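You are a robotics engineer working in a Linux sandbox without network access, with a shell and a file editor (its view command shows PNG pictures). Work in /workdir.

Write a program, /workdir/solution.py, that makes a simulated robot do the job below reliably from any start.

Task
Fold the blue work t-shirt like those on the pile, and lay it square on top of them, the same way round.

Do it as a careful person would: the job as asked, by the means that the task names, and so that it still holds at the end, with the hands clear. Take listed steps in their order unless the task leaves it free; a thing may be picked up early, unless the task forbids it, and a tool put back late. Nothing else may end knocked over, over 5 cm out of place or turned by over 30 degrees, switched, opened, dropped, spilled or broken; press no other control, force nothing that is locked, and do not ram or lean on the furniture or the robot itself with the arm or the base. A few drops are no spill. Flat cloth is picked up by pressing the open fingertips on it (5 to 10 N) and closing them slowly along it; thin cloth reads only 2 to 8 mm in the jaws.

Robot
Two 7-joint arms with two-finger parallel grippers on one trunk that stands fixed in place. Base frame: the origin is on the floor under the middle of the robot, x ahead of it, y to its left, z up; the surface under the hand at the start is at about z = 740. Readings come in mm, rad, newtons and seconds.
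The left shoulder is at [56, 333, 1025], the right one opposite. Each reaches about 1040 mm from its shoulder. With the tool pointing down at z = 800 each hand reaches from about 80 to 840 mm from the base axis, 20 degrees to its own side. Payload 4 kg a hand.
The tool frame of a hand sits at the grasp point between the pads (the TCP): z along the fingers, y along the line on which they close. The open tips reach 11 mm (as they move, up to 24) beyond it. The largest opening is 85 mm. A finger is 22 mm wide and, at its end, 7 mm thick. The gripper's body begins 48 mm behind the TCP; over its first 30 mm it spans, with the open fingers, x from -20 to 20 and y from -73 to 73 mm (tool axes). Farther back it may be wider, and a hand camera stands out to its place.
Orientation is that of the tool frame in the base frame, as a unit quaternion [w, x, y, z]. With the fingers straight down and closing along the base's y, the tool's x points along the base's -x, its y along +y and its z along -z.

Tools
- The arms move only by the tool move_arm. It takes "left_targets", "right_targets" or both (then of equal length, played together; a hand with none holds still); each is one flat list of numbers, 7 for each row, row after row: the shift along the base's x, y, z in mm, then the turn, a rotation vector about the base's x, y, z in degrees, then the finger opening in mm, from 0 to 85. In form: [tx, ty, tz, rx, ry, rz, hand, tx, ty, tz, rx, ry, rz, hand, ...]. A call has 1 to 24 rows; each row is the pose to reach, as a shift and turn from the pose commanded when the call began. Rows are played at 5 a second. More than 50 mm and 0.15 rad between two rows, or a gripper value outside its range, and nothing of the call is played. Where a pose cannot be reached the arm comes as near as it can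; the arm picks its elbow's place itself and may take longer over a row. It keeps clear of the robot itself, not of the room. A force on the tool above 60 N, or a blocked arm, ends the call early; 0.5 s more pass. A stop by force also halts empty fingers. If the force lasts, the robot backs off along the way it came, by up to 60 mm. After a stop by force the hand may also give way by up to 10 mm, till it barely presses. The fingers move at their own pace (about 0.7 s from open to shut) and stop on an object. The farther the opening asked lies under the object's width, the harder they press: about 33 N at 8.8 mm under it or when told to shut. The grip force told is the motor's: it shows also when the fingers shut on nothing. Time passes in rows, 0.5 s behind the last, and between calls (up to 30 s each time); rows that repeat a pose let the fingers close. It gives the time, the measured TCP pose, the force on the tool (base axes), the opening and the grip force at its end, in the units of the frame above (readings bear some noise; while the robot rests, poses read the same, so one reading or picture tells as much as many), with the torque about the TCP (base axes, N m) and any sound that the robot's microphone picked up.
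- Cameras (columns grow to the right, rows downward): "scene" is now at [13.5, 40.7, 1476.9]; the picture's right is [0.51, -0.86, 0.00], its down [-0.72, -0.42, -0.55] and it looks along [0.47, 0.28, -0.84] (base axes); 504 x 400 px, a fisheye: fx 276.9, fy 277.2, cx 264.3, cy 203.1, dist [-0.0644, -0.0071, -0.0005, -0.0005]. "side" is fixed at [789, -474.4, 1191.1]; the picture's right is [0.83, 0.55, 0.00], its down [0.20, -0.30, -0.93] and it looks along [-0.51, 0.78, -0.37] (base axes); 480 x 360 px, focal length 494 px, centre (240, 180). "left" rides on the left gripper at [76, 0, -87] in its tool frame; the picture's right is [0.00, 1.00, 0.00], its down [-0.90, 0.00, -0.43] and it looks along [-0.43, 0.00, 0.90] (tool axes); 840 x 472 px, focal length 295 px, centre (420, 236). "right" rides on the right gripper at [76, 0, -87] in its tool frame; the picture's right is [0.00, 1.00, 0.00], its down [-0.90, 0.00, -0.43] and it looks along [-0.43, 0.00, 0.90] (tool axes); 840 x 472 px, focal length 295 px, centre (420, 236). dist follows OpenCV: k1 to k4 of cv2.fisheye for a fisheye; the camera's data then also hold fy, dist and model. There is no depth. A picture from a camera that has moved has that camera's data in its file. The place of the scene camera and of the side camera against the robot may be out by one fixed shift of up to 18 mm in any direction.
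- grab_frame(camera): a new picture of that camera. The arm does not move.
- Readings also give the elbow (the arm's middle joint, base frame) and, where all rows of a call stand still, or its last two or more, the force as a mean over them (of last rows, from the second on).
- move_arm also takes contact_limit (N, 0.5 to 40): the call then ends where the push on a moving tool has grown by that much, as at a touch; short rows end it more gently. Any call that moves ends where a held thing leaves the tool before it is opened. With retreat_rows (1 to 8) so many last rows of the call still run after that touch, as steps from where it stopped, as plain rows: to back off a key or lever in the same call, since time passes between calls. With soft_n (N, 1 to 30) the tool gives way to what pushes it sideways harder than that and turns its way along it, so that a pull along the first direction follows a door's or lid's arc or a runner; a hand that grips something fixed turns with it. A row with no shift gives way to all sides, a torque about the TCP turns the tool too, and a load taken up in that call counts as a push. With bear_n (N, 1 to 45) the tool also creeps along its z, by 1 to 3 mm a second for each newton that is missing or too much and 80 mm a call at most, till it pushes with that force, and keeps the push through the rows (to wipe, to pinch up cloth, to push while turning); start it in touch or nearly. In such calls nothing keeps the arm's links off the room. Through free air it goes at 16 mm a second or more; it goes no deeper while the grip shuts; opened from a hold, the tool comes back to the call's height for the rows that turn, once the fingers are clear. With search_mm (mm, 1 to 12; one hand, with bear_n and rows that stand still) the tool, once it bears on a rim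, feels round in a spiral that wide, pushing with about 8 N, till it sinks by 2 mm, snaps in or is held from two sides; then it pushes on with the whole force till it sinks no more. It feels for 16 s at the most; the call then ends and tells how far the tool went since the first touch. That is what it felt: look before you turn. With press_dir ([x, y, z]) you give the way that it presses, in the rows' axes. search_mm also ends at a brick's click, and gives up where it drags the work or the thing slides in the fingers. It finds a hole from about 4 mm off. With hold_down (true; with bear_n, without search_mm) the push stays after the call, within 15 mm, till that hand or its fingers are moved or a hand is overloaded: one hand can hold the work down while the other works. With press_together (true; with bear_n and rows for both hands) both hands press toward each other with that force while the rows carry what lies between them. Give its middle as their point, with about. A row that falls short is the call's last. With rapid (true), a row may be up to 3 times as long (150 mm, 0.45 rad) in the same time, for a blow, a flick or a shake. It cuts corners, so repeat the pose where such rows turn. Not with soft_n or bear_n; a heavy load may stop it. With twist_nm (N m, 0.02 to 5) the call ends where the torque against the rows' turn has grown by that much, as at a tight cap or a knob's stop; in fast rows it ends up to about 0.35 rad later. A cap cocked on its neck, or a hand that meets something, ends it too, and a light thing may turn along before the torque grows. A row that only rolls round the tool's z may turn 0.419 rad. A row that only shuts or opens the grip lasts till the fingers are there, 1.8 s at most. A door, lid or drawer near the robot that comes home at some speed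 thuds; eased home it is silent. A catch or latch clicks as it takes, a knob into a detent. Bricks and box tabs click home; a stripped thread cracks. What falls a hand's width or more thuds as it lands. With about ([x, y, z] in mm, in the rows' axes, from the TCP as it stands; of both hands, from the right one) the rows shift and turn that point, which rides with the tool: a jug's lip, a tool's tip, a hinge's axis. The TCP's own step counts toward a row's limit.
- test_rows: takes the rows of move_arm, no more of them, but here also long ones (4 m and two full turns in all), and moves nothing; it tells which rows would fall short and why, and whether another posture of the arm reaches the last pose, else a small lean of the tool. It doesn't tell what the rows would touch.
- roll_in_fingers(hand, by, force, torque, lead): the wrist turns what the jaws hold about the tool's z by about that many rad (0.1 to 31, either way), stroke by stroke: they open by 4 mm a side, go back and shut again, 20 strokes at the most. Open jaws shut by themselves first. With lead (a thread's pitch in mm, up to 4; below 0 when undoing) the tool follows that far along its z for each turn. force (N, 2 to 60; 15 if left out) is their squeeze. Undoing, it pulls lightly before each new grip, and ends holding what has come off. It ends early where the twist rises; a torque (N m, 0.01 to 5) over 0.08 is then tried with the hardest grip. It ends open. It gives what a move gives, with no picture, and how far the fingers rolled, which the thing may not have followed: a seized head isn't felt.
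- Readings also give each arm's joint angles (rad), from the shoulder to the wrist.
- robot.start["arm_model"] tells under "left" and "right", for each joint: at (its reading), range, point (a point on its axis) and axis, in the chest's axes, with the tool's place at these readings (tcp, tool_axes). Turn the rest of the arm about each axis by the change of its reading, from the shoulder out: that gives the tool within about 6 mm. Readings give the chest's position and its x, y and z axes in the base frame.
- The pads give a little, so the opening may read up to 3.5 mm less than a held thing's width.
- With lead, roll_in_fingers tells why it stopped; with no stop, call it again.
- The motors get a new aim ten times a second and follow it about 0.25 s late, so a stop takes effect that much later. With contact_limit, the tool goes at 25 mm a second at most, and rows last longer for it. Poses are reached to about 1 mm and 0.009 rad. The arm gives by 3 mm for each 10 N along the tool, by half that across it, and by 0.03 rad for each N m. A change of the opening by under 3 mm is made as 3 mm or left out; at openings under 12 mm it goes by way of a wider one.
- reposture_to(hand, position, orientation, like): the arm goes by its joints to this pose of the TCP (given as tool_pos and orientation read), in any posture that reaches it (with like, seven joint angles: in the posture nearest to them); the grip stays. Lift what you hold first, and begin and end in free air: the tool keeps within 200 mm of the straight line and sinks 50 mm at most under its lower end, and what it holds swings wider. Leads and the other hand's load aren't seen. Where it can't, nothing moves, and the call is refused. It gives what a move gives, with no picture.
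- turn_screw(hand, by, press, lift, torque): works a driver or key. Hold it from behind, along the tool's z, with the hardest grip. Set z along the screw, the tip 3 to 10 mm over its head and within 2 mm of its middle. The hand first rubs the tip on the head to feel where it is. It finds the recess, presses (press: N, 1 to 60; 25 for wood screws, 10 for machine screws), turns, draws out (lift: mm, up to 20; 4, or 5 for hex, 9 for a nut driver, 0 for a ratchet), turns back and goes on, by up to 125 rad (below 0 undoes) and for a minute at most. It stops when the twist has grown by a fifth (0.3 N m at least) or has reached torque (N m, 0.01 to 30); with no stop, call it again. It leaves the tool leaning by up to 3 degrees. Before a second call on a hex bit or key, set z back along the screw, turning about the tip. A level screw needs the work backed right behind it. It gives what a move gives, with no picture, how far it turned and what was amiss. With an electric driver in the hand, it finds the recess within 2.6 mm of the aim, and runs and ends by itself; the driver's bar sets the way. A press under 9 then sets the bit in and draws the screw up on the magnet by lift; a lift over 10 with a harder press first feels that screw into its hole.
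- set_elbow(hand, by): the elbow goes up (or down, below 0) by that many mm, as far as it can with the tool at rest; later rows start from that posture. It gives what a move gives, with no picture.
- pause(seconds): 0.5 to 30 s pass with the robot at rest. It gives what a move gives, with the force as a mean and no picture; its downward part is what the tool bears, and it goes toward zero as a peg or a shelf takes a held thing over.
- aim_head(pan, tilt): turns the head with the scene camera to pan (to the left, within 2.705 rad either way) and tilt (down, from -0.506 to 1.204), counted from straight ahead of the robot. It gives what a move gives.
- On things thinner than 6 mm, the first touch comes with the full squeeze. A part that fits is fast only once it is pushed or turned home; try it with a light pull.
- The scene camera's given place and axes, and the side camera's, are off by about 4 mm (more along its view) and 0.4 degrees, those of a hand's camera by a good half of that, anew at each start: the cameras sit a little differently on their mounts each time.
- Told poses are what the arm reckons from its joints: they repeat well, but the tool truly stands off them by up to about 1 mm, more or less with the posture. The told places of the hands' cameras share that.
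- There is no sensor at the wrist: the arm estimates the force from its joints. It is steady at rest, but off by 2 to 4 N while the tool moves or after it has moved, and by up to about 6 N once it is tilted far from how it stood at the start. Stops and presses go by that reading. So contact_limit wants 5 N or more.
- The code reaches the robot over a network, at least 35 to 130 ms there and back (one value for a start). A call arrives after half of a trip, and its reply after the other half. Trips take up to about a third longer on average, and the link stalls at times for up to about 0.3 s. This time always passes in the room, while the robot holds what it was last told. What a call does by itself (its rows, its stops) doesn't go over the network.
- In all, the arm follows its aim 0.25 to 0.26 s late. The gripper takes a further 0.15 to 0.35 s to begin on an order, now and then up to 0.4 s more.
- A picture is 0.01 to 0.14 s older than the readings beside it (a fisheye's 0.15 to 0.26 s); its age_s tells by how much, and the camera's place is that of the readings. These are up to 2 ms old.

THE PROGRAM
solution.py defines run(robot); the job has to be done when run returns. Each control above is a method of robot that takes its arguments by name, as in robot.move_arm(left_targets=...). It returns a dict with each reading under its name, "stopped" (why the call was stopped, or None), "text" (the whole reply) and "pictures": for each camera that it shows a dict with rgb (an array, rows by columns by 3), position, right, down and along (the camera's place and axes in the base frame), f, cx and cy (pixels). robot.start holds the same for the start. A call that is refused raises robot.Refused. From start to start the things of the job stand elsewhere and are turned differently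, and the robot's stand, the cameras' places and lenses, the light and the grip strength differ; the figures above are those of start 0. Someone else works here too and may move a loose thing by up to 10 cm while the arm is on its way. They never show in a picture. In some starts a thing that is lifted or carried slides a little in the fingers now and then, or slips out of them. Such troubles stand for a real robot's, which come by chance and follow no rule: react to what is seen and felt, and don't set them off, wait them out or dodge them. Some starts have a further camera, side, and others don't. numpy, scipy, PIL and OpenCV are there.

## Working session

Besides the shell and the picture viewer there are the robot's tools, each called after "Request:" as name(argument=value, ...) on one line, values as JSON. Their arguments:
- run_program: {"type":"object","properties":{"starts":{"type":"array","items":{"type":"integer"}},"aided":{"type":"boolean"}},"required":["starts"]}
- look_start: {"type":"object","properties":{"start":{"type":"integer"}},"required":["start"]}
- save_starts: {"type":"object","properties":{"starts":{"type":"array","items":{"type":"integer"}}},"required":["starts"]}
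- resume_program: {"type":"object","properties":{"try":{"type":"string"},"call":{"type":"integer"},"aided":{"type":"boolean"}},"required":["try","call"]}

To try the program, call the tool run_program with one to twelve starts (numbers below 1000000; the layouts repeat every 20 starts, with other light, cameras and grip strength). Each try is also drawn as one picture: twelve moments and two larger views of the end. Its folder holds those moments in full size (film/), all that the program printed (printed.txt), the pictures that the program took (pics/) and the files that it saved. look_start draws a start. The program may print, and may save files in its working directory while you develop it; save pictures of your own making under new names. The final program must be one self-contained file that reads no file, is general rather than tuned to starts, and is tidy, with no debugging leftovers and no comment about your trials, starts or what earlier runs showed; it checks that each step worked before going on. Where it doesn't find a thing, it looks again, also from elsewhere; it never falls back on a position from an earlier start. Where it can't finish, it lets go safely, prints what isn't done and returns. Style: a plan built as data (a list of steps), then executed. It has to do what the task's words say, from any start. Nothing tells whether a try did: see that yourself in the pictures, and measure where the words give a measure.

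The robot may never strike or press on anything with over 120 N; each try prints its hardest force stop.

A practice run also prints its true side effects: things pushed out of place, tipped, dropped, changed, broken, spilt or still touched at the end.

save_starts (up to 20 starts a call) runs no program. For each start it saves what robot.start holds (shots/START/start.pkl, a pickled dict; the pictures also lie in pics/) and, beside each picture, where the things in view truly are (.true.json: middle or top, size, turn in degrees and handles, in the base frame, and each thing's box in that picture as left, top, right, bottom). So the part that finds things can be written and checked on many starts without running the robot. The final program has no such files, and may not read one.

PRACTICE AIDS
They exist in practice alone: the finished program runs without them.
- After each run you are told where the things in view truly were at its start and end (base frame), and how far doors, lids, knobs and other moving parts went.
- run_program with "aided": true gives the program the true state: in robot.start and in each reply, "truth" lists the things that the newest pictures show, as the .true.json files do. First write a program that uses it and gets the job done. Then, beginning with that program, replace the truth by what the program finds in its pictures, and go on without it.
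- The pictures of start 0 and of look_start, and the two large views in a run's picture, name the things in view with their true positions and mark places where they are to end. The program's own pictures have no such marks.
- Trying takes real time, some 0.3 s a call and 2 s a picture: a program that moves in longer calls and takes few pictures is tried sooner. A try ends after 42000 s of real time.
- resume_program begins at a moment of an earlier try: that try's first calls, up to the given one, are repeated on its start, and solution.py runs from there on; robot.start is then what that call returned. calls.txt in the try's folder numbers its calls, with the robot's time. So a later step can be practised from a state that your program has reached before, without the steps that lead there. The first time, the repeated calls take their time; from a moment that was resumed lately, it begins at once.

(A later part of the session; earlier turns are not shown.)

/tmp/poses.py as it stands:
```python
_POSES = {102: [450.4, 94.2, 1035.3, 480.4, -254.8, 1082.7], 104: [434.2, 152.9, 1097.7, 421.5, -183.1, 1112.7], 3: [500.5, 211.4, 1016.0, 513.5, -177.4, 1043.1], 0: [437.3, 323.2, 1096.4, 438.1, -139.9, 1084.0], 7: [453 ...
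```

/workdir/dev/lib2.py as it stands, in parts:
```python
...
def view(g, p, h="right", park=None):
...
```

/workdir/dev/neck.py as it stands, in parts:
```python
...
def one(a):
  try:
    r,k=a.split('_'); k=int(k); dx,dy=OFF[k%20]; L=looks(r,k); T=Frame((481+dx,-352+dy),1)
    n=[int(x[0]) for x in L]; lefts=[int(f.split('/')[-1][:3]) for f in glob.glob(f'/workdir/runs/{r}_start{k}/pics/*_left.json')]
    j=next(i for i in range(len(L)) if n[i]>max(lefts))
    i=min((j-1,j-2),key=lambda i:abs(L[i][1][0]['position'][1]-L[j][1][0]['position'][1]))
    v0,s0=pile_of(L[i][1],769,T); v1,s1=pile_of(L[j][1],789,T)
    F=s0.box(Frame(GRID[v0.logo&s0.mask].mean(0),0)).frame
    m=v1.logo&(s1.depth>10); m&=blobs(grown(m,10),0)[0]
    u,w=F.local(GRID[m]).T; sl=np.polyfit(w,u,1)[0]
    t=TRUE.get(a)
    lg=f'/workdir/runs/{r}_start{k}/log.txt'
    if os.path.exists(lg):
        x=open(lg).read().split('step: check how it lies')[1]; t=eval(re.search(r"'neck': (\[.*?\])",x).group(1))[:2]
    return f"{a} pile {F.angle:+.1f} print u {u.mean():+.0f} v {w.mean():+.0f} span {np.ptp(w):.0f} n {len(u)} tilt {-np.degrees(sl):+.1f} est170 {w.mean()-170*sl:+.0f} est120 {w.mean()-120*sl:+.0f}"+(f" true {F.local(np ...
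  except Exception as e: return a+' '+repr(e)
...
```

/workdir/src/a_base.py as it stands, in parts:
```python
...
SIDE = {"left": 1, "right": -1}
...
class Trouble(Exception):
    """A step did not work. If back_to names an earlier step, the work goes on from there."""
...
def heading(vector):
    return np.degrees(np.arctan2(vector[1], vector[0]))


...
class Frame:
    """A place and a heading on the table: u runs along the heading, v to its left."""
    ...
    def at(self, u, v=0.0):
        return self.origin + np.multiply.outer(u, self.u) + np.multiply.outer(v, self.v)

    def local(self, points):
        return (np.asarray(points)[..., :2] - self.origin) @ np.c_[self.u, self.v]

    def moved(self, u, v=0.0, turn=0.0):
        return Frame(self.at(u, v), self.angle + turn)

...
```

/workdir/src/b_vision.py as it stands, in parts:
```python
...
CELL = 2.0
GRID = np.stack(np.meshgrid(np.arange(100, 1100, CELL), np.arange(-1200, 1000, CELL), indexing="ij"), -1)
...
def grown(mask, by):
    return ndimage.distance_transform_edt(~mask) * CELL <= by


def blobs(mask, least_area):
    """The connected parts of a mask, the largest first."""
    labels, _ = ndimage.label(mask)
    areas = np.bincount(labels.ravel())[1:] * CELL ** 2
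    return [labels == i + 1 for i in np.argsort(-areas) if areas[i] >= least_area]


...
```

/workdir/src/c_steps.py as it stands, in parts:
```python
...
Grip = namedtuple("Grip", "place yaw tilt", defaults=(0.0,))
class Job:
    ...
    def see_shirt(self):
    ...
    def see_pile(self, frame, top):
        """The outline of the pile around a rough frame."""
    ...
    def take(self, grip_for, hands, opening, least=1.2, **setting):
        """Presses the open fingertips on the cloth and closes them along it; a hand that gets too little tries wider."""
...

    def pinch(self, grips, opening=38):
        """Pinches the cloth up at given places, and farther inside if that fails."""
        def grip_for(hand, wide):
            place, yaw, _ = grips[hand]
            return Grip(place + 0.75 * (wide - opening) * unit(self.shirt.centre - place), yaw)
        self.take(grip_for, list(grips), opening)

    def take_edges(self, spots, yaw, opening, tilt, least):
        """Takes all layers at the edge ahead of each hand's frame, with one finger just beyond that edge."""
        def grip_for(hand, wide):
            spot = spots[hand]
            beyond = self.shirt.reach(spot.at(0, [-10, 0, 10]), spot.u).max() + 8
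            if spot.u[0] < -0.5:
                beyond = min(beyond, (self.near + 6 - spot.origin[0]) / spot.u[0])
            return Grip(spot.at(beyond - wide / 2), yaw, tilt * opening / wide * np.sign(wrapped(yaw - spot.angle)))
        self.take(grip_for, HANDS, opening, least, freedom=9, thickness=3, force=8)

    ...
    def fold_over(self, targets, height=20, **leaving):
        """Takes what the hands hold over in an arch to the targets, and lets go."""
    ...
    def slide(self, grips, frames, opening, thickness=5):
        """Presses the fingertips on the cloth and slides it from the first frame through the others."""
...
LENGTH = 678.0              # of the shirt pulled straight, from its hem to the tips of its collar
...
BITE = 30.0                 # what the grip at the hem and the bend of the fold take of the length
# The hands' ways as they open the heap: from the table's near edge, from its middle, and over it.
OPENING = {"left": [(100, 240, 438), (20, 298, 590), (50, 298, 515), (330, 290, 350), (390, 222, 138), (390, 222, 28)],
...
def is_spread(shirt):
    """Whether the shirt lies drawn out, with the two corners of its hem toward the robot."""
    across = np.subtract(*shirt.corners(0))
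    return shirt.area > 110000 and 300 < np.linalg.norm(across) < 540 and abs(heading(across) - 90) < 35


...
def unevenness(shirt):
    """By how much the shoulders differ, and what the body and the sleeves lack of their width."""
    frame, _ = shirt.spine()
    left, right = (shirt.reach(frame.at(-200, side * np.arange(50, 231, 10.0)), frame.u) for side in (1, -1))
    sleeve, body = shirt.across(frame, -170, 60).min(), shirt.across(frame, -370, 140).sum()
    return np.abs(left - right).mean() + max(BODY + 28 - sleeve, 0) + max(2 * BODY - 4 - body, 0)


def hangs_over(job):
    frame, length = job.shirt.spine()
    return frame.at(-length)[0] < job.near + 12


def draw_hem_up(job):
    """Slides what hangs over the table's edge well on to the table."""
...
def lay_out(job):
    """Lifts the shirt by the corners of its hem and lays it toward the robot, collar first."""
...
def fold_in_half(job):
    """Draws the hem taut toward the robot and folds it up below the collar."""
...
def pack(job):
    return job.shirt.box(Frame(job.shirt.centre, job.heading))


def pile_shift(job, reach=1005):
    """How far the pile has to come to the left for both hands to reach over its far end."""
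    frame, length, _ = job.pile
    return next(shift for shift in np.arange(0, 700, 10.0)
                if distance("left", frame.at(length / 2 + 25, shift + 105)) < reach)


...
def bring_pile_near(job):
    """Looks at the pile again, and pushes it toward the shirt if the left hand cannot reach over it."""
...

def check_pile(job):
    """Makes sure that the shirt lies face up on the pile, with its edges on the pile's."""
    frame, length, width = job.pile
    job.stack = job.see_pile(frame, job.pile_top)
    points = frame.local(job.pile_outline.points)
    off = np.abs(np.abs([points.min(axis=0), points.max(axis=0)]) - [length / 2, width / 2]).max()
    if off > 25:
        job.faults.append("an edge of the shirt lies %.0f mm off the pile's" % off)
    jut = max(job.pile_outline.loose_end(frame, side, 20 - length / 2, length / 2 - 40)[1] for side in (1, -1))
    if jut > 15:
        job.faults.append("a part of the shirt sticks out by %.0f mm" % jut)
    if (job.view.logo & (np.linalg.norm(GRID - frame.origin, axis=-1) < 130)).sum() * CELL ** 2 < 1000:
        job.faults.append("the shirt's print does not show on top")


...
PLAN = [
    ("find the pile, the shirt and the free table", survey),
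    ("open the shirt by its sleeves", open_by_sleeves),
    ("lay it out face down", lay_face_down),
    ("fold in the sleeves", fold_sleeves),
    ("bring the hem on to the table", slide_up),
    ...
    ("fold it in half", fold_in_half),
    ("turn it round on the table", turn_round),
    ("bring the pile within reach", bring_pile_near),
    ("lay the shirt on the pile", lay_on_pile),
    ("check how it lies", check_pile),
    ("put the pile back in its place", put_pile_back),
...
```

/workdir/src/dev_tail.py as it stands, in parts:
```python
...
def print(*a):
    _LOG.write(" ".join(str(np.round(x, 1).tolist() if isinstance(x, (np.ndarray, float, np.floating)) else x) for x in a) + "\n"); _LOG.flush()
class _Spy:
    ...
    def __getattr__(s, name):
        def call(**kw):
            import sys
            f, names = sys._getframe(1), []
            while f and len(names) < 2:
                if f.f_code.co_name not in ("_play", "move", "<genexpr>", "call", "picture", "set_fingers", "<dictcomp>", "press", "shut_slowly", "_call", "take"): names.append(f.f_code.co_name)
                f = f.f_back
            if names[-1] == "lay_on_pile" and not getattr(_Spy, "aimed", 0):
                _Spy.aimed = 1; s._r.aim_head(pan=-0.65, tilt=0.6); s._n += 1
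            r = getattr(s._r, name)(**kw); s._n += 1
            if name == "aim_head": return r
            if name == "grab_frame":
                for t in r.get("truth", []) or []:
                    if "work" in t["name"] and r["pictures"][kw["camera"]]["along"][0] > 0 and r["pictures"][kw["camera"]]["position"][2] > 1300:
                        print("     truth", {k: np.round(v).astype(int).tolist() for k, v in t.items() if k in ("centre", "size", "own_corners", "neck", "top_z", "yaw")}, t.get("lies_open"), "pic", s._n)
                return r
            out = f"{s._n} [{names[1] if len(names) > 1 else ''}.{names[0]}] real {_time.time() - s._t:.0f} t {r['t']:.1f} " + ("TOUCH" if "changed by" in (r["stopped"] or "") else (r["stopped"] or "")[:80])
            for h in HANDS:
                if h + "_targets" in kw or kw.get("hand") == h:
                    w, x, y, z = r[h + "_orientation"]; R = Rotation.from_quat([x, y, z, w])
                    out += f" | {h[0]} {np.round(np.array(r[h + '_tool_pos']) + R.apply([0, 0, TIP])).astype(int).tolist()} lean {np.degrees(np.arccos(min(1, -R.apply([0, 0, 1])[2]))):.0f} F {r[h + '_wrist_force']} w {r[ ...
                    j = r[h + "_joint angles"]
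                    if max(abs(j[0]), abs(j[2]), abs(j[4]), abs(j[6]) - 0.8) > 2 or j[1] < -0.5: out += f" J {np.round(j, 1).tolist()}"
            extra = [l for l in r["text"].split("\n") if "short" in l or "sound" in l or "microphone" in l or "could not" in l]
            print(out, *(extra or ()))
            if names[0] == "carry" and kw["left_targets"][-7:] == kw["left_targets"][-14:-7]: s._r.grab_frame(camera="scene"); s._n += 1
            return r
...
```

```bash
cd /workdir; sed -i 's/est170 {w.mean()-170\*sl:+.0f}/mid130 {(w.min()+w.max())\/2-130*sl:+.0f}/' dev/neck.py; python3 dev/neck.py 045_164 045_173 045_174 045_175 045_179 047_180 047_182 047_187 047_191 047_194 047_195 052_220 052_222 052_224 052_225 052_229 052_231 052_234 052_239 052_227 048_208 | awk '{print $1,$15,$16,$17,$18,$19,$20,$21}'
python3 - <<'EOF'
p='src/c_steps.py'; s=open(p).read()
def rep(a,b):
    global s
    assert s.count(a)==1,a
    s=s.replace(a,b)
rep('def pinch(self, grips, opening=38):','def pinch(self, grips, opening=38, **setting):')
rep('self.take(grip_for, list(grips), opening)','self.take(grip_for, list(grips), opening, **setting)')
rep('''with one finger just beyond that edge."""''','''with one finger just beyond that edge.

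        That finger is tilted down to the table, and less so at a wider try, in case the cloth lies too flat for the other.
        """''')
rep('tilt * opening / wide * np.sign','tilt * (opening / wide) ** 3 * np.sign')
rep('''def pile_shift(job''','''def shorten(job):
    """Takes the hem farther toward the collar if the folded shirt has come out too long."""
    frame, length, width = pack(job)
    excess = length + SETTLING - job.pile.length
    if excess > 18:
        hem, half = frame.moved(LENGTH - 1.5 * length - HEM_INSET), max(width / 2 - 42, 85)
        job.pinch({hand: Grip(hem.at(0, side * half), frame.angle + HEM_YAW) for hand, side in SIDE.items()}, thickness=12)
        job.fold_over({hand: hem.at(2 * excess, side * half) for hand, side in SIDE.items()}, height=30,
                      brush=15 * frame.u, aside=15 * frame.u)
        job.see_shirt()
    if abs(pack(job).length - job.pile.length) > 45:
        raise Trouble("the folded shirt has not the length of those on the pile")


def pile_shift(job''')
rep('''# The hands' ways as they open''','''SETTLING = 14.0             # how much longer the folded shirt gets on its way to the pile
HEM_INSET, HEM_YAW = 55.0, -90
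# The hands' ways as they open''')
rep('''def check_pile(job):
    """Makes sure that the shirt lies face up on the pile, with its edges on the pile's."""
    frame, length, width = job.pile
    job.stack = job.see_pile(frame, job.pile_top)
''','''def collar_on_pile(job):
    """How far to the left of the pile's middle line the collar lies, going by the print under it."""
    prints = blobs(grown(job.view.logo & (job.pile_outline.depth > 10), 10), 4000)
    if not prints:
        raise Trouble("the shirt's print does not show on top")
    u, v = job.pile.frame.local(GRID[job.view.logo & prints[0]]).T
    return (v.min() + v.max()) / 2 - 130 * np.polyfit(v, u, 1)[0]


def centre_collar(job):
    """Draws the collar over the middle of the pile if the upper half of the shirt has come down askew."""
    job.stack = job.see_pile(job.pile.frame, job.pile_top)


def check_pile(job):
    """Makes sure that the shirt lies face up on the pile, with its edges on the pile's."""
    frame, length, width = job.pile
''')
rep('''    if (job.view.logo & (np.linalg.norm(GRID - frame.origin, axis=-1) < 130)).sum() * CELL ** 2 < 1000:
        job.faults.append("the shirt's print does not show on top")
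''','''    if abs(collar_on_pile(job)) > 25:
        job.faults.append("the collar does not lie in the middle")
''')
rep('''    ("turn it round on the table", turn_round),''','''    ("bring it to length", shorten),
    ("turn it round on the table", turn_round),''')
rep('''    ("check how it lies", check_pile),''','''    ("bring the collar to the middle", centre_collar),
    ("check how it lies", check_pile),''')
open(p,'w').write(s)
EOF
cat dev/dry.py
```

```text
045_164 mid130 +12 est120 +13 true 159 +5
045_173 mid130 +32 est120 +33 true 156 +28
045_174 mid130 -2 est120 -0 true 171 -6
045_175 mid130 +4 est120 +5 true 171 +15
045_179 mid130 +17 est120 +17 true 154 +8
047_180 mid130 +11 est120 +12 true 174 +7
047_182 mid130 +7 est120 +6 true 165 +5
047_187 mid130 +3 est120 +3 true 158 -7
047_191 mid130 -5 est120 -3 true 157 -10
047_194 mid130 +3 est120 +5 true 168 -9
047_195 mid130 +4 est120 +4 true 158 -4
052_220 mid130 +20 est120 +21 true 180 +5
052_222 mid130 +10 est120 +11 true 168 +5
052_224 mid130 +1 est120 +2 true 160 -2
052_225 mid130 +7 est120 +8 true 162 +1
052_229 mid130 +35 est120 +38 true 162 +29
052_231 mid130 +14 est120 +16 true 168 +4
052_234 mid130 +9 est120 +11 true 162 +0
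052_239 mid130 +23 est120 +26   
052_227 mid130 +19 est120 +21   
048_208 mid130 +22 est120 +23   
import sys,pickle,runpy,numpy as np,json,glob,os,cv2
from scipy.spatial.transform import Rotation as Rot
OFF = {0:(0,0),1:(0,-400),2:(-50,-150),3:(0,-100),4:(-100,-100),5:(-100,-100),6:(-50,-450),7:(-50,-350),8:(0,0),9:(-100,-100),10:(0,-300),11:(0,0),12:(0,-100),13:(0,0),14:(-100,-100),15:(50,-550),16:(-100,-100),17:(0,0),18:(-100,-400),19:(-100,-450)}
def rect(x0,x1,y0,y1): return np.array([[x0,y0],[x0,y1],[x1,y1],[x1,y0]],float)
def sym(h): h=np.array(h,float); return np.vstack([h,h[::-1]*[1,-1]])
def place(p,o,a): c,s=np.cos(np.radians(a)),np.sin(np.radians(a)); return p@np.array([[c,s],[-s,c]])+o
TOP=[(-24,0),(-20,50),(0,80),(-18,95)]
class Fake:
    class Refused(Exception): pass
    def __init__(s,k):
        s.start=pickle.load(open(f'/workdir/shots/{k}/start.pkl','rb')); s.st=dict(s.start); s.st['stopped']=None; s.off=np.array(OFF[k%20],float)
        s.pile=np.array([481,-352.])+s.off; s.ptop=779; s.said=set()
        s.shirt=np.array([[445,-45],[470,-10],[450,50],[520,110],[490,150],[530,195],[570,160],[700,130],[715,0],[530,-80]],float)+s.off
        s.o,s.a,s.len=None,0,650
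    def R(s,h): q=s.st[h+'_orientation']; return Rot.from_quat(list(q[1:])+[q[0]])
    def tip(s,h): return np.array(s.st[h+'_tool_pos'])+s.R(h).apply([0,0,22])
    def step(s):
        f=sys._getframe(); names=[]
        while f: names.append(f.f_code.co_name); f=f.f_back
        return names[names.index('attempt' if 'attempt' in names else 'run')-1], names
    def say(s,*a):
        if a[:3] not in s.said: s.said.add(a[:3]); print('   ',*a)
    def move_arm(s,**kw):
        step,names=s.step(); s.st['stopped']=None; tr={}; before={h:s.tip(h) for h in('left','right')}
        for h in('left','right'):
            q0=s.R(h); p0=np.array(s.st[h+'_tool_pos'])
            if h+'_targets' not in kw: tr[h]=(p0[None],Rot.concatenate([q0])); continue
            r=np.array(kw[h+'_targets']).reshape(-1,7);assert len(r)<=24 and np.isfinite(r).all()
            a=np.vstack([np.zeros(7),r])
            assert np.linalg.norm(np.diff(a[:,:3],axis=0),axis=1).max()<=50,'step'
            R=Rot.from_rotvec(a[:,3:6],degrees=True);assert (R[1:]*R[:-1].inv()).magnitude().max()<=0.15,'turn'
            tr[h]=(p0+a[:,:3],R*q0)
            n=np.linalg.norm(p0+a[:,:3]-(R*q0).apply([0,0,310.])-[60,330 if h=='left' else -330,1025],axis=1)
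            if n.max()>722 or n.min()<262: s.say('reach',step,h,round(n.min()),round(n.max()),np.round(p0+r[-1,:3]))
            s.st[h+'_tool_pos']=list(p0+r[-1,:3]);rows=len(r)
            q=(R[-1]*q0).as_quat();s.st[h+'_orientation']=[q[3],*q[:3]]
            s.st[h+'_grip_width']=max(r[-1,6],3);s.st[h+'_finger_force']=30
            if 'press' in names:
                lean=np.degrees(np.arccos(min(1,-s.R(h).apply([0,0,1])[2])))
                if lean>24: s.say('lean',step,h,round(lean))
            if 'contact_limit' in kw:
                t=s.tip(h); z=s.ptop if (np.abs(t[:2]-s.pile)<[180,138]).all() else (729 if r[-1,6]>80 else 741)
                if t[2]<z:
                    s.st[h+'_tool_pos'][2]+=z-t[2]; s.st['stopped']='changed by'
                    lean=np.degrees(np.arccos(min(1,-s.R(h).apply([0,0,1])[2])))
                    if lean>24: s.say('lean',step,h,round(lean))
        pts=np.array([[0,0,0],[0,0,-80],[0,0,-160],[0,0,-240],[0,0,-310],[76,0,-87.]])
        P={h:np.stack([tr[h][0]+tr[h][1].apply(p) for p in pts],1) for h in tr}
        d=np.linalg.norm(P['left'][:,:,None]-P['right'][:,None],axis=-1).min()
        if d<135: s.say('close',step,'',round(d))
        for h in P:
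            q=P[h]-[*s.off,0]
            if ((q[...,0]>795-35+0.3*(q[...,2]-740))&(q[...,1]>312-50)&(q[...,2]<1040)).any(): s.say('stand',step,h)
        s.st['t']+=rows*0.2+0.6
        mid=(s.tip('left')+s.tip('right'))[:2]/2
        if step=='open_by_sleeves' and 'release' in names: s.shirt=place(sym([(0,0),(0,290),(-60,290),(-80,235),(-340,220),(-340,0)]),s.off+[700,122],3)
        if step=='lay_face_down' and 'carry' in names and s.tip('left')[2]>1400: s.a=np.degrees(np.arctan2(*(s.tip('left')-s.tip('right'))[1::-1]))-90; s.o=mid
        if step=='lay_face_down' and 'carry' in names and s.tip('left')[2]<800:
            s.len=min(np.linalg.norm(s.o-mid)+24,s.o[0]-300-s.off[0]); s.half=TOP+[(-80,230),(-150,285),(-280,260),(-285,235),(-999,225),(-999,0)]; s.say('landing','','',np.round(s.o-s.off),round(s.a),round(s.len))
        if step=='fold_sleeves' and 'release' in names: s.half=TOP+[(-40,138),(-250,142),(-600,225),(-999,225),(-999,0)]
        if step=='slide_up' and 'slide' in names and s.o[0]<980+s.off[0]: s.o=place(np.array([[985+s.off[0]-s.o[0],0]]),s.o,s.a)[0]; s.len=670
        if step=='fold_lower_sides' and 'release' in names: s.half=TOP+[(-40,138),(-250,142),(-400,175),(-600,120),(-999,120),(-999,0)]
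        if step=='draw_in_seams' and 'release' in names: s.half=TOP+[(-40,138),(-250,142),(-999,130),(-999,0)]
        if step=='fold_in_half' and 'release' in names and s.len>400: s.half=TOP+[(-40,138),(-999,140),(-999,0)]; s.len=370; s.o=place(np.array([[100.,0]]),mid,s.a)[0]
        if step.startswith('turn_') and 'slide' in names and 'bear_n' in kw and 'press' not in names: s.a=-90 if s.a>-45 else -180; s.o=place(np.array([[195.,0]]),mid,s.a)[0]
        if step=='lay_on_pile' and 'carry' in names and np.abs(mid-s.pile)[1]<50: s.o=None; s.shirt=None; s.ptop=799
        for h in tr:
            if h+'_targets' in kw and 'take_edges' in names and kw[h+'_targets'][-1]==0: s.st[h+'_grip_width']=8
        if 'push_pile' in names and 'contact_limit' not in kw and s.tip('right')[2]<745 and before['right'][2]<745:
            y=s.tip('right')[1]; s.pile[1]=max(s.pile[1],y+149) if before['right'][1]<s.pile[1] else min(s.pile[1],y-149); s.say('pile',step,'',np.round(s.pile-s.off))
        if s.o is not None and hasattr(s,'half'): s.shirt=place(np.maximum(sym(s.half),[-s.len,-999]),s.o,s.a)
        return dict(s.st)
    def reposture_to(s,hand,position,orientation,like=None):
        s.st[hand+'_tool_pos']=position;s.st[hand+'_orientation']=orientation;s.st[hand+'_joint angles']=like;return dict(s.st)
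    def aim_head(s,**kw): return dict(s.st)
    def grab_frame(s,camera):
        if camera in('scene','side'): return {'truth':[{'name':'work','own_corners':[[680+s.off[0],s.off[1]+40,742]]*4}],'pictures':{camera:dict(along=[0,0,0])}}
        R=s.R(camera); c=dict(position=np.array(s.st[camera+'_tool_pos'])+R.apply([76,0,-87]),right=R.apply([0,1,0]),down=R.apply([-.903,0,-.43]),along=R.apply([-.43,0,.903]),f=295,cx=420,cy=236)
        u,v=np.meshgrid((np.arange(840)-420)/295,(np.arange(472)-236)/295); d=c['along']+u[...,None]*c['right']+v[...,None]*c['down']
        im=np.full((472,840,3),130,np.uint8); o=s.off
        pile=place(sym(TOP+[(-40,138),(-360,138),(-360,0)]),s.pile+[180,0],0)
        for poly,z,col in ((rect(300,990,-510,730)+o,740,(205,175,125)),(rect(795,990,312,730)+o,740,(220,220,220)),(rect(330,680,457,720)+o,740,(120,120,130)),(s.shirt,744,(50,80,150)),(pile,s.ptop-10,(50,80,150)),(rect(-25,15,-85,85)+s.pile,s.ptop,(230,230,230))):
            if poly is None: continue
            m=cv2.fillPoly(np.zeros((2400,1200),np.uint8),[np.int32(poly+[0,1400])],1)
            t=(z-c['position'][2])/np.minimum(d[...,2],-1e-3); P=c['position'][:2]+t[...,None]*d[...,:2]+[0,1400]
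            im[cv2.remap(m,np.float32(P[...,0]),np.float32(P[...,1]),cv2.INTER_NEAREST)>0]=col
        return {'pictures':{camera:dict(c,rgb=im)}}
    def __getattr__(s,n): raise AttributeError(n)
os.makedirs('/tmp/dry',exist_ok=True);os.chdir('/tmp/dry')
for k in sys.argv[1:]:
    print('layout',k); f=Fake(int(k));runpy.run_path('/workdir/solution.py')['run'](f);print('   t',round(f.st['t']),flush=True); os.system('grep -A22 Traceback log.txt; grep -E "trouble|done" log.txt')
```

Request:
save_starts(starts=[220,229,239,231,226,212,205,208,235,224,203,217])

```text
shots/220: start.pkl, pics/000_scene.true.json, pics/000_right.true.json, pics/000_left.true.json, pics/000_side.true.json
shots/229: start.pkl, pics/000_scene.true.json, pics/000_right.true.json, pics/000_left.true.json, pics/000_side.true.json
shots/239: start.pkl, pics/000_scene.true.json, pics/000_right.true.json, pics/000_left.true.json, pics/000_side.true.json
shots/231: start.pkl, pics/000_scene.true.json, pics/000_right.true.json, pics/000_left.true.json, pics/000_side.true.json
shots/226: start.pkl, pics/000_scene.true.json, pics/000_right.true.json, pics/000_left.true.json, pics/000_side.true.json
shots/212: start.pkl, pics/000_scene.true.json, pics/000_right.true.json, pics/000_left.true.json, pics/000_side.true.json
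shots/205: start.pkl, pics/000_scene.true.json, pics/000_right.true.json, pics/000_left.true.json, pics/000_side.true.json
shots/208: start.pkl, pics/000_scene.true.json, pics/000_right.true.json, pics/000_left.true.json, pics/000_side.true.json
shots/235: start.pkl, pics/000_scene.true.json, pics/000_right.true.json, pics/000_left.true.json, pics/000_side.true.json
shots/224: start.pkl, pics/000_scene.true.json, pics/000_right.true.json, pics/000_left.true.json, pics/000_side.true.json
shots/203: start.pkl, pics/000_scene.true.json, pics/000_right.true.json, pics/000_left.true.json, pics/000_side.true.json
shots/217: start.pkl, pics/000_scene.true.json, pics/000_right.true.json, pics/000_left.true.json, pics/000_side.true.json
```

```bash
cd /workdir; sed -i 's/    return (v.min() + v.max()) \/ 2 - 130 \* np.polyfit(v, u, 1)\[0\]/    return (v.min() + v.max()) \/ 2 - 7 - 130 * np.polyfit(v, u, 1)[0]/' src/c_steps.py
cat > src/variants.py <<'EOF'
SHORT, ASIDE, ROT, METHOD, LAYS = 0, 0, 0, ("slide", 125), (30, 60)
VARIANTS = {220: dict(LAYS=(16, 60)), 229: {}, 239: dict(METHOD=("pinch", 75)), 205: dict(METHOD=("slide", 70)),
            231: dict(SHORT=55, ROT=5), 226: dict(SHORT=55, ROT=-5, METHOD=("pinch", 75)),
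            212: dict(SHORT=60, HEM_YAW=0, ROT=5, METHOD=("slide", 70)), 208: dict(SHORT=50, HEM_YAW=0, HEM_INSET=45, ROT=-6),
            235: dict(SHORT=60, HEM_INSET=45, METHOD=("slide", 100)), 224: dict(SHORT=50, HEM_YAW=-45, HEM_INSET=50, ROT=5, METHOD=("slide", 100)),
            203: dict(ASIDE=35), 217: dict(ASIDE=-35, METHOD=("pinch", 75))}
EOF
cat > exp/e53.py <<'EOF'

def x_lay_face_down(job):
    for allowed in LAYS:
        if hangs_over(job): draw_hem_up(job)
        if not is_spread(job.shirt): raise Trouble("the hem does not lie open", back_to=open_by_sleeves)
        lay_out(job)
        print("## uneven", unevenness(job.shirt))
        if unevenness(job.shirt) < allowed: return
def x_fold_in_half(job):
    real = job.fold_over
    def fold_over(targets, **kw):
        f = Frame((0, 0), job.heading)
        real({h: t + f.at(-SHORT, ASIDE) for h, t in targets.items()}, **kw)
    job.fold_over = fold_over
    try: fold_in_half(job)
    finally: del job.fold_over
    print("## pack", *pack(job)[1:])
def x_shorten(job):
    shorten(job); print("## pack after", *pack(job)[1:])
def x_bring_pile_near(job):
    bring_pile_near(job)
    job.true_pile = job.pile
    job.pile = job.pile._replace(frame=job.pile.frame.moved(-170, turn=ROT).moved(170))
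def x_centre_collar(job):
    job.pile = job.true_pile
    frame, length, _ = job.pile
    job.stack = job.see_pile(frame, job.pile_top)
    off = collar_on_pile(job)
    goals = [0, 0] if abs(off) > 18 else [off - 32 * np.sign(off), 0]
    for goal in goals:
        print("## collar", off, "goal", goal, METHOD, job.stack[1:])
        if abs(goal - off) < 10: break
        pivot = frame.moved(-length / 2, turn=heading((length - 20, off)))
        end = frame.moved(-length / 2, turn=heading((length - 20, goal)))
        r = length / 2 + METHOD[1]
        h = job.pile_top - job.table
        if METHOD[0] == "slide":
            job.slide({"right": Grip(pivot.at(r), pivot.angle)}, [pivot, end], 85, thickness=h - 14)
        else:
            job.take(lambda hand, wide: Grip(pivot.at(r), 0), ["right"], 38, thickness=h - 12)
            job.fold_over({"right": end.at(r + 4)}, height=h + 2)
        job.stack = job.see_pile(frame, job.pile_top)
        off = collar_on_pile(job)
    print("## collar end", off, job.stack[1:])
PLAN[:] = [(n, globals().get("x_" + f.__name__, f)) for n, f in PLAN if f is not put_pile_back]
EOF
sed -i 's/if "work" in t\["name"\] and/if ("work" in t["name"] or ("folded" in t["name"] and getattr(_Spy, "aimed", 0))) and/' src/dev_tail.py
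dev/build.sh; cat src/a_base.py src/b_vision.py src/c_steps.py src/variants.py /tmp/poses.py exp/e53.py src/dev_tail.py > solution.py
python3 - <<'EOF'
exec(open('/tmp/poses.py').read())
import itertools
print(sorted((round(sum(abs(a-b) for a,b in zip(_POSES[i],_POSES[j])),1),i,j) for i,j in itertools.combinations(_POSES,2))[:4])
EOF
python3 dev/dry.py 226 235 212 224 2>&1 | grep -v "^step" ; grep "##" /tmp/dry/log.txt
```

```text
[(133.8, 220, 231), (181.4, 220, 205), (183.2, 212, 224), (185.3, 205, 203)]
layout 226
   t 285
trouble: a side still stands out
trouble: a side still stands out
trouble: a side still stands out
not done: fold in the sleeves; bring the hem on to the table; fold in the lower sides; draw the side seams straight; tuck in what sticks out; fold it in half; bring it to length; turn it round on the table; bring the pile within reach; lay the shirt on the pile; bring the collar to the middle; check how it lies
layout 235
    lean open_by_sleeves left 33
   t 297
trouble: a side still stands out
trouble: a side still stands out
trouble: a side still stands out
not done: fold in the sleeves; bring the hem on to the table; fold in the lower sides; draw the side seams straight; tuck in what sticks out; fold it in half; bring it to length; turn it round on the table; bring the pile within reach; lay the shirt on the pile; bring the collar to the middle; check how it lies
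layout 212
   t 260
trouble: a side still stands out
trouble: a side still stands out
trouble: a side still stands out
not done: fold in the sleeves; bring the hem on to the table; fold in the lower sides; draw the side seams straight; tuck in what sticks out; fold it in half; bring it to length; turn it round on the table; bring the pile within reach; lay the shirt on the pile; bring the collar to the middle; check how it lies
layout 224
   t 260
trouble: a side still stands out
trouble: a side still stands out
trouble: a side still stands out
not done: fold in the sleeves; bring the hem on to the table; fold in the lower sides; draw the side seams straight; tuck in what sticks out; fold it in half; bring it to length; turn it round on the table; bring the pile within reach; lay the shirt on the pile; bring the collar to the middle; check how it lies
## uneven 502.1
## uneven 502.1
```

```bash
cd /workdir; sed -i "s/return names\[names.index('attempt' if 'attempt' in names else 'run')-1\], names/return names[names.index('attempt' if 'attempt' in names else 'run')-1].removeprefix('x_'), names/" dev/dry.py; python3 dev/dry.py 226 235 212 224 2>&1 | grep -v "^step" ; grep "##\|shorten\|centre_collar" /tmp/dry/log.txt | cut -c1-170
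```

```text
layout 226
    landing   [820. 124.] 0 520
    reach fold_in_half right 260 301 [ 284. -438.  774.]
    lean shorten left 30
    pile bring_pile_near  [ 481. -133.]
    close lay_on_pile  132
   t 343
done
layout 235
    lean open_by_sleeves left 33
    landing   [819. 159.] 0 519
    lean draw_in_seams left 27
    lean shorten left 50
    stand shorten left
    pile bring_pile_near  [481. -63.]
    lean lay_on_pile left 54
   t 354
done
layout 212
    landing   [820. 124.] 0 520
    close fold_in_half  132
    close lay_on_pile  124
   t 293
done
layout 224
    landing   [961.  13.] -3 661
    stand fold_sleeves left
    close draw_in_seams  107
    reach fold_in_half right 261 301 [ 234. -157.  773.]
    close fold_in_half  130
    close lay_on_pile  124
   t 294
done
## uneven 2.3
## pack 370.0 278.0
140 [shorten.pinch] real 7 t 208.8  | l [744, 16, 764] lean 9 F [0.0, 0.0, 0.0] w 3 g 30 | r [732, -178, 762] lean 0 F [0.0, 0.0, 0.0] w 3 g 30
141 [shorten.fold_over] real 7 t 210.2  | l [790, 13, 771] lean 18 F [0.0, 0.0, 0.0] w 3 g 30 | r [778, -181, 771] lean 7 F [0.0, 0.0, 0.0] w 3 g 30
## pack after 370.0 278.0
## collar -7.3 goal 24.7 ('slide', 100) (np.float64(359.0), np.float64(279.0))
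197 [x_centre_collar.slide] real 10 t 289.8  | r [480, -431, 780] lean 0 F [0.0, 0.0, 0.0] w 85.0 g 30
198 [x_centre_collar.slide] real 10 t 290.8  | r [480, -431, 870] lean 0 F [0.0, 0.0, 0.0] w 85.0 g 30
## collar -7.3 goal 0 ('slide', 100) (np.float64(359.0), np.float64(279.0))
## collar end -7.3 (np.float64(359.0), np.float64(279.0))
```

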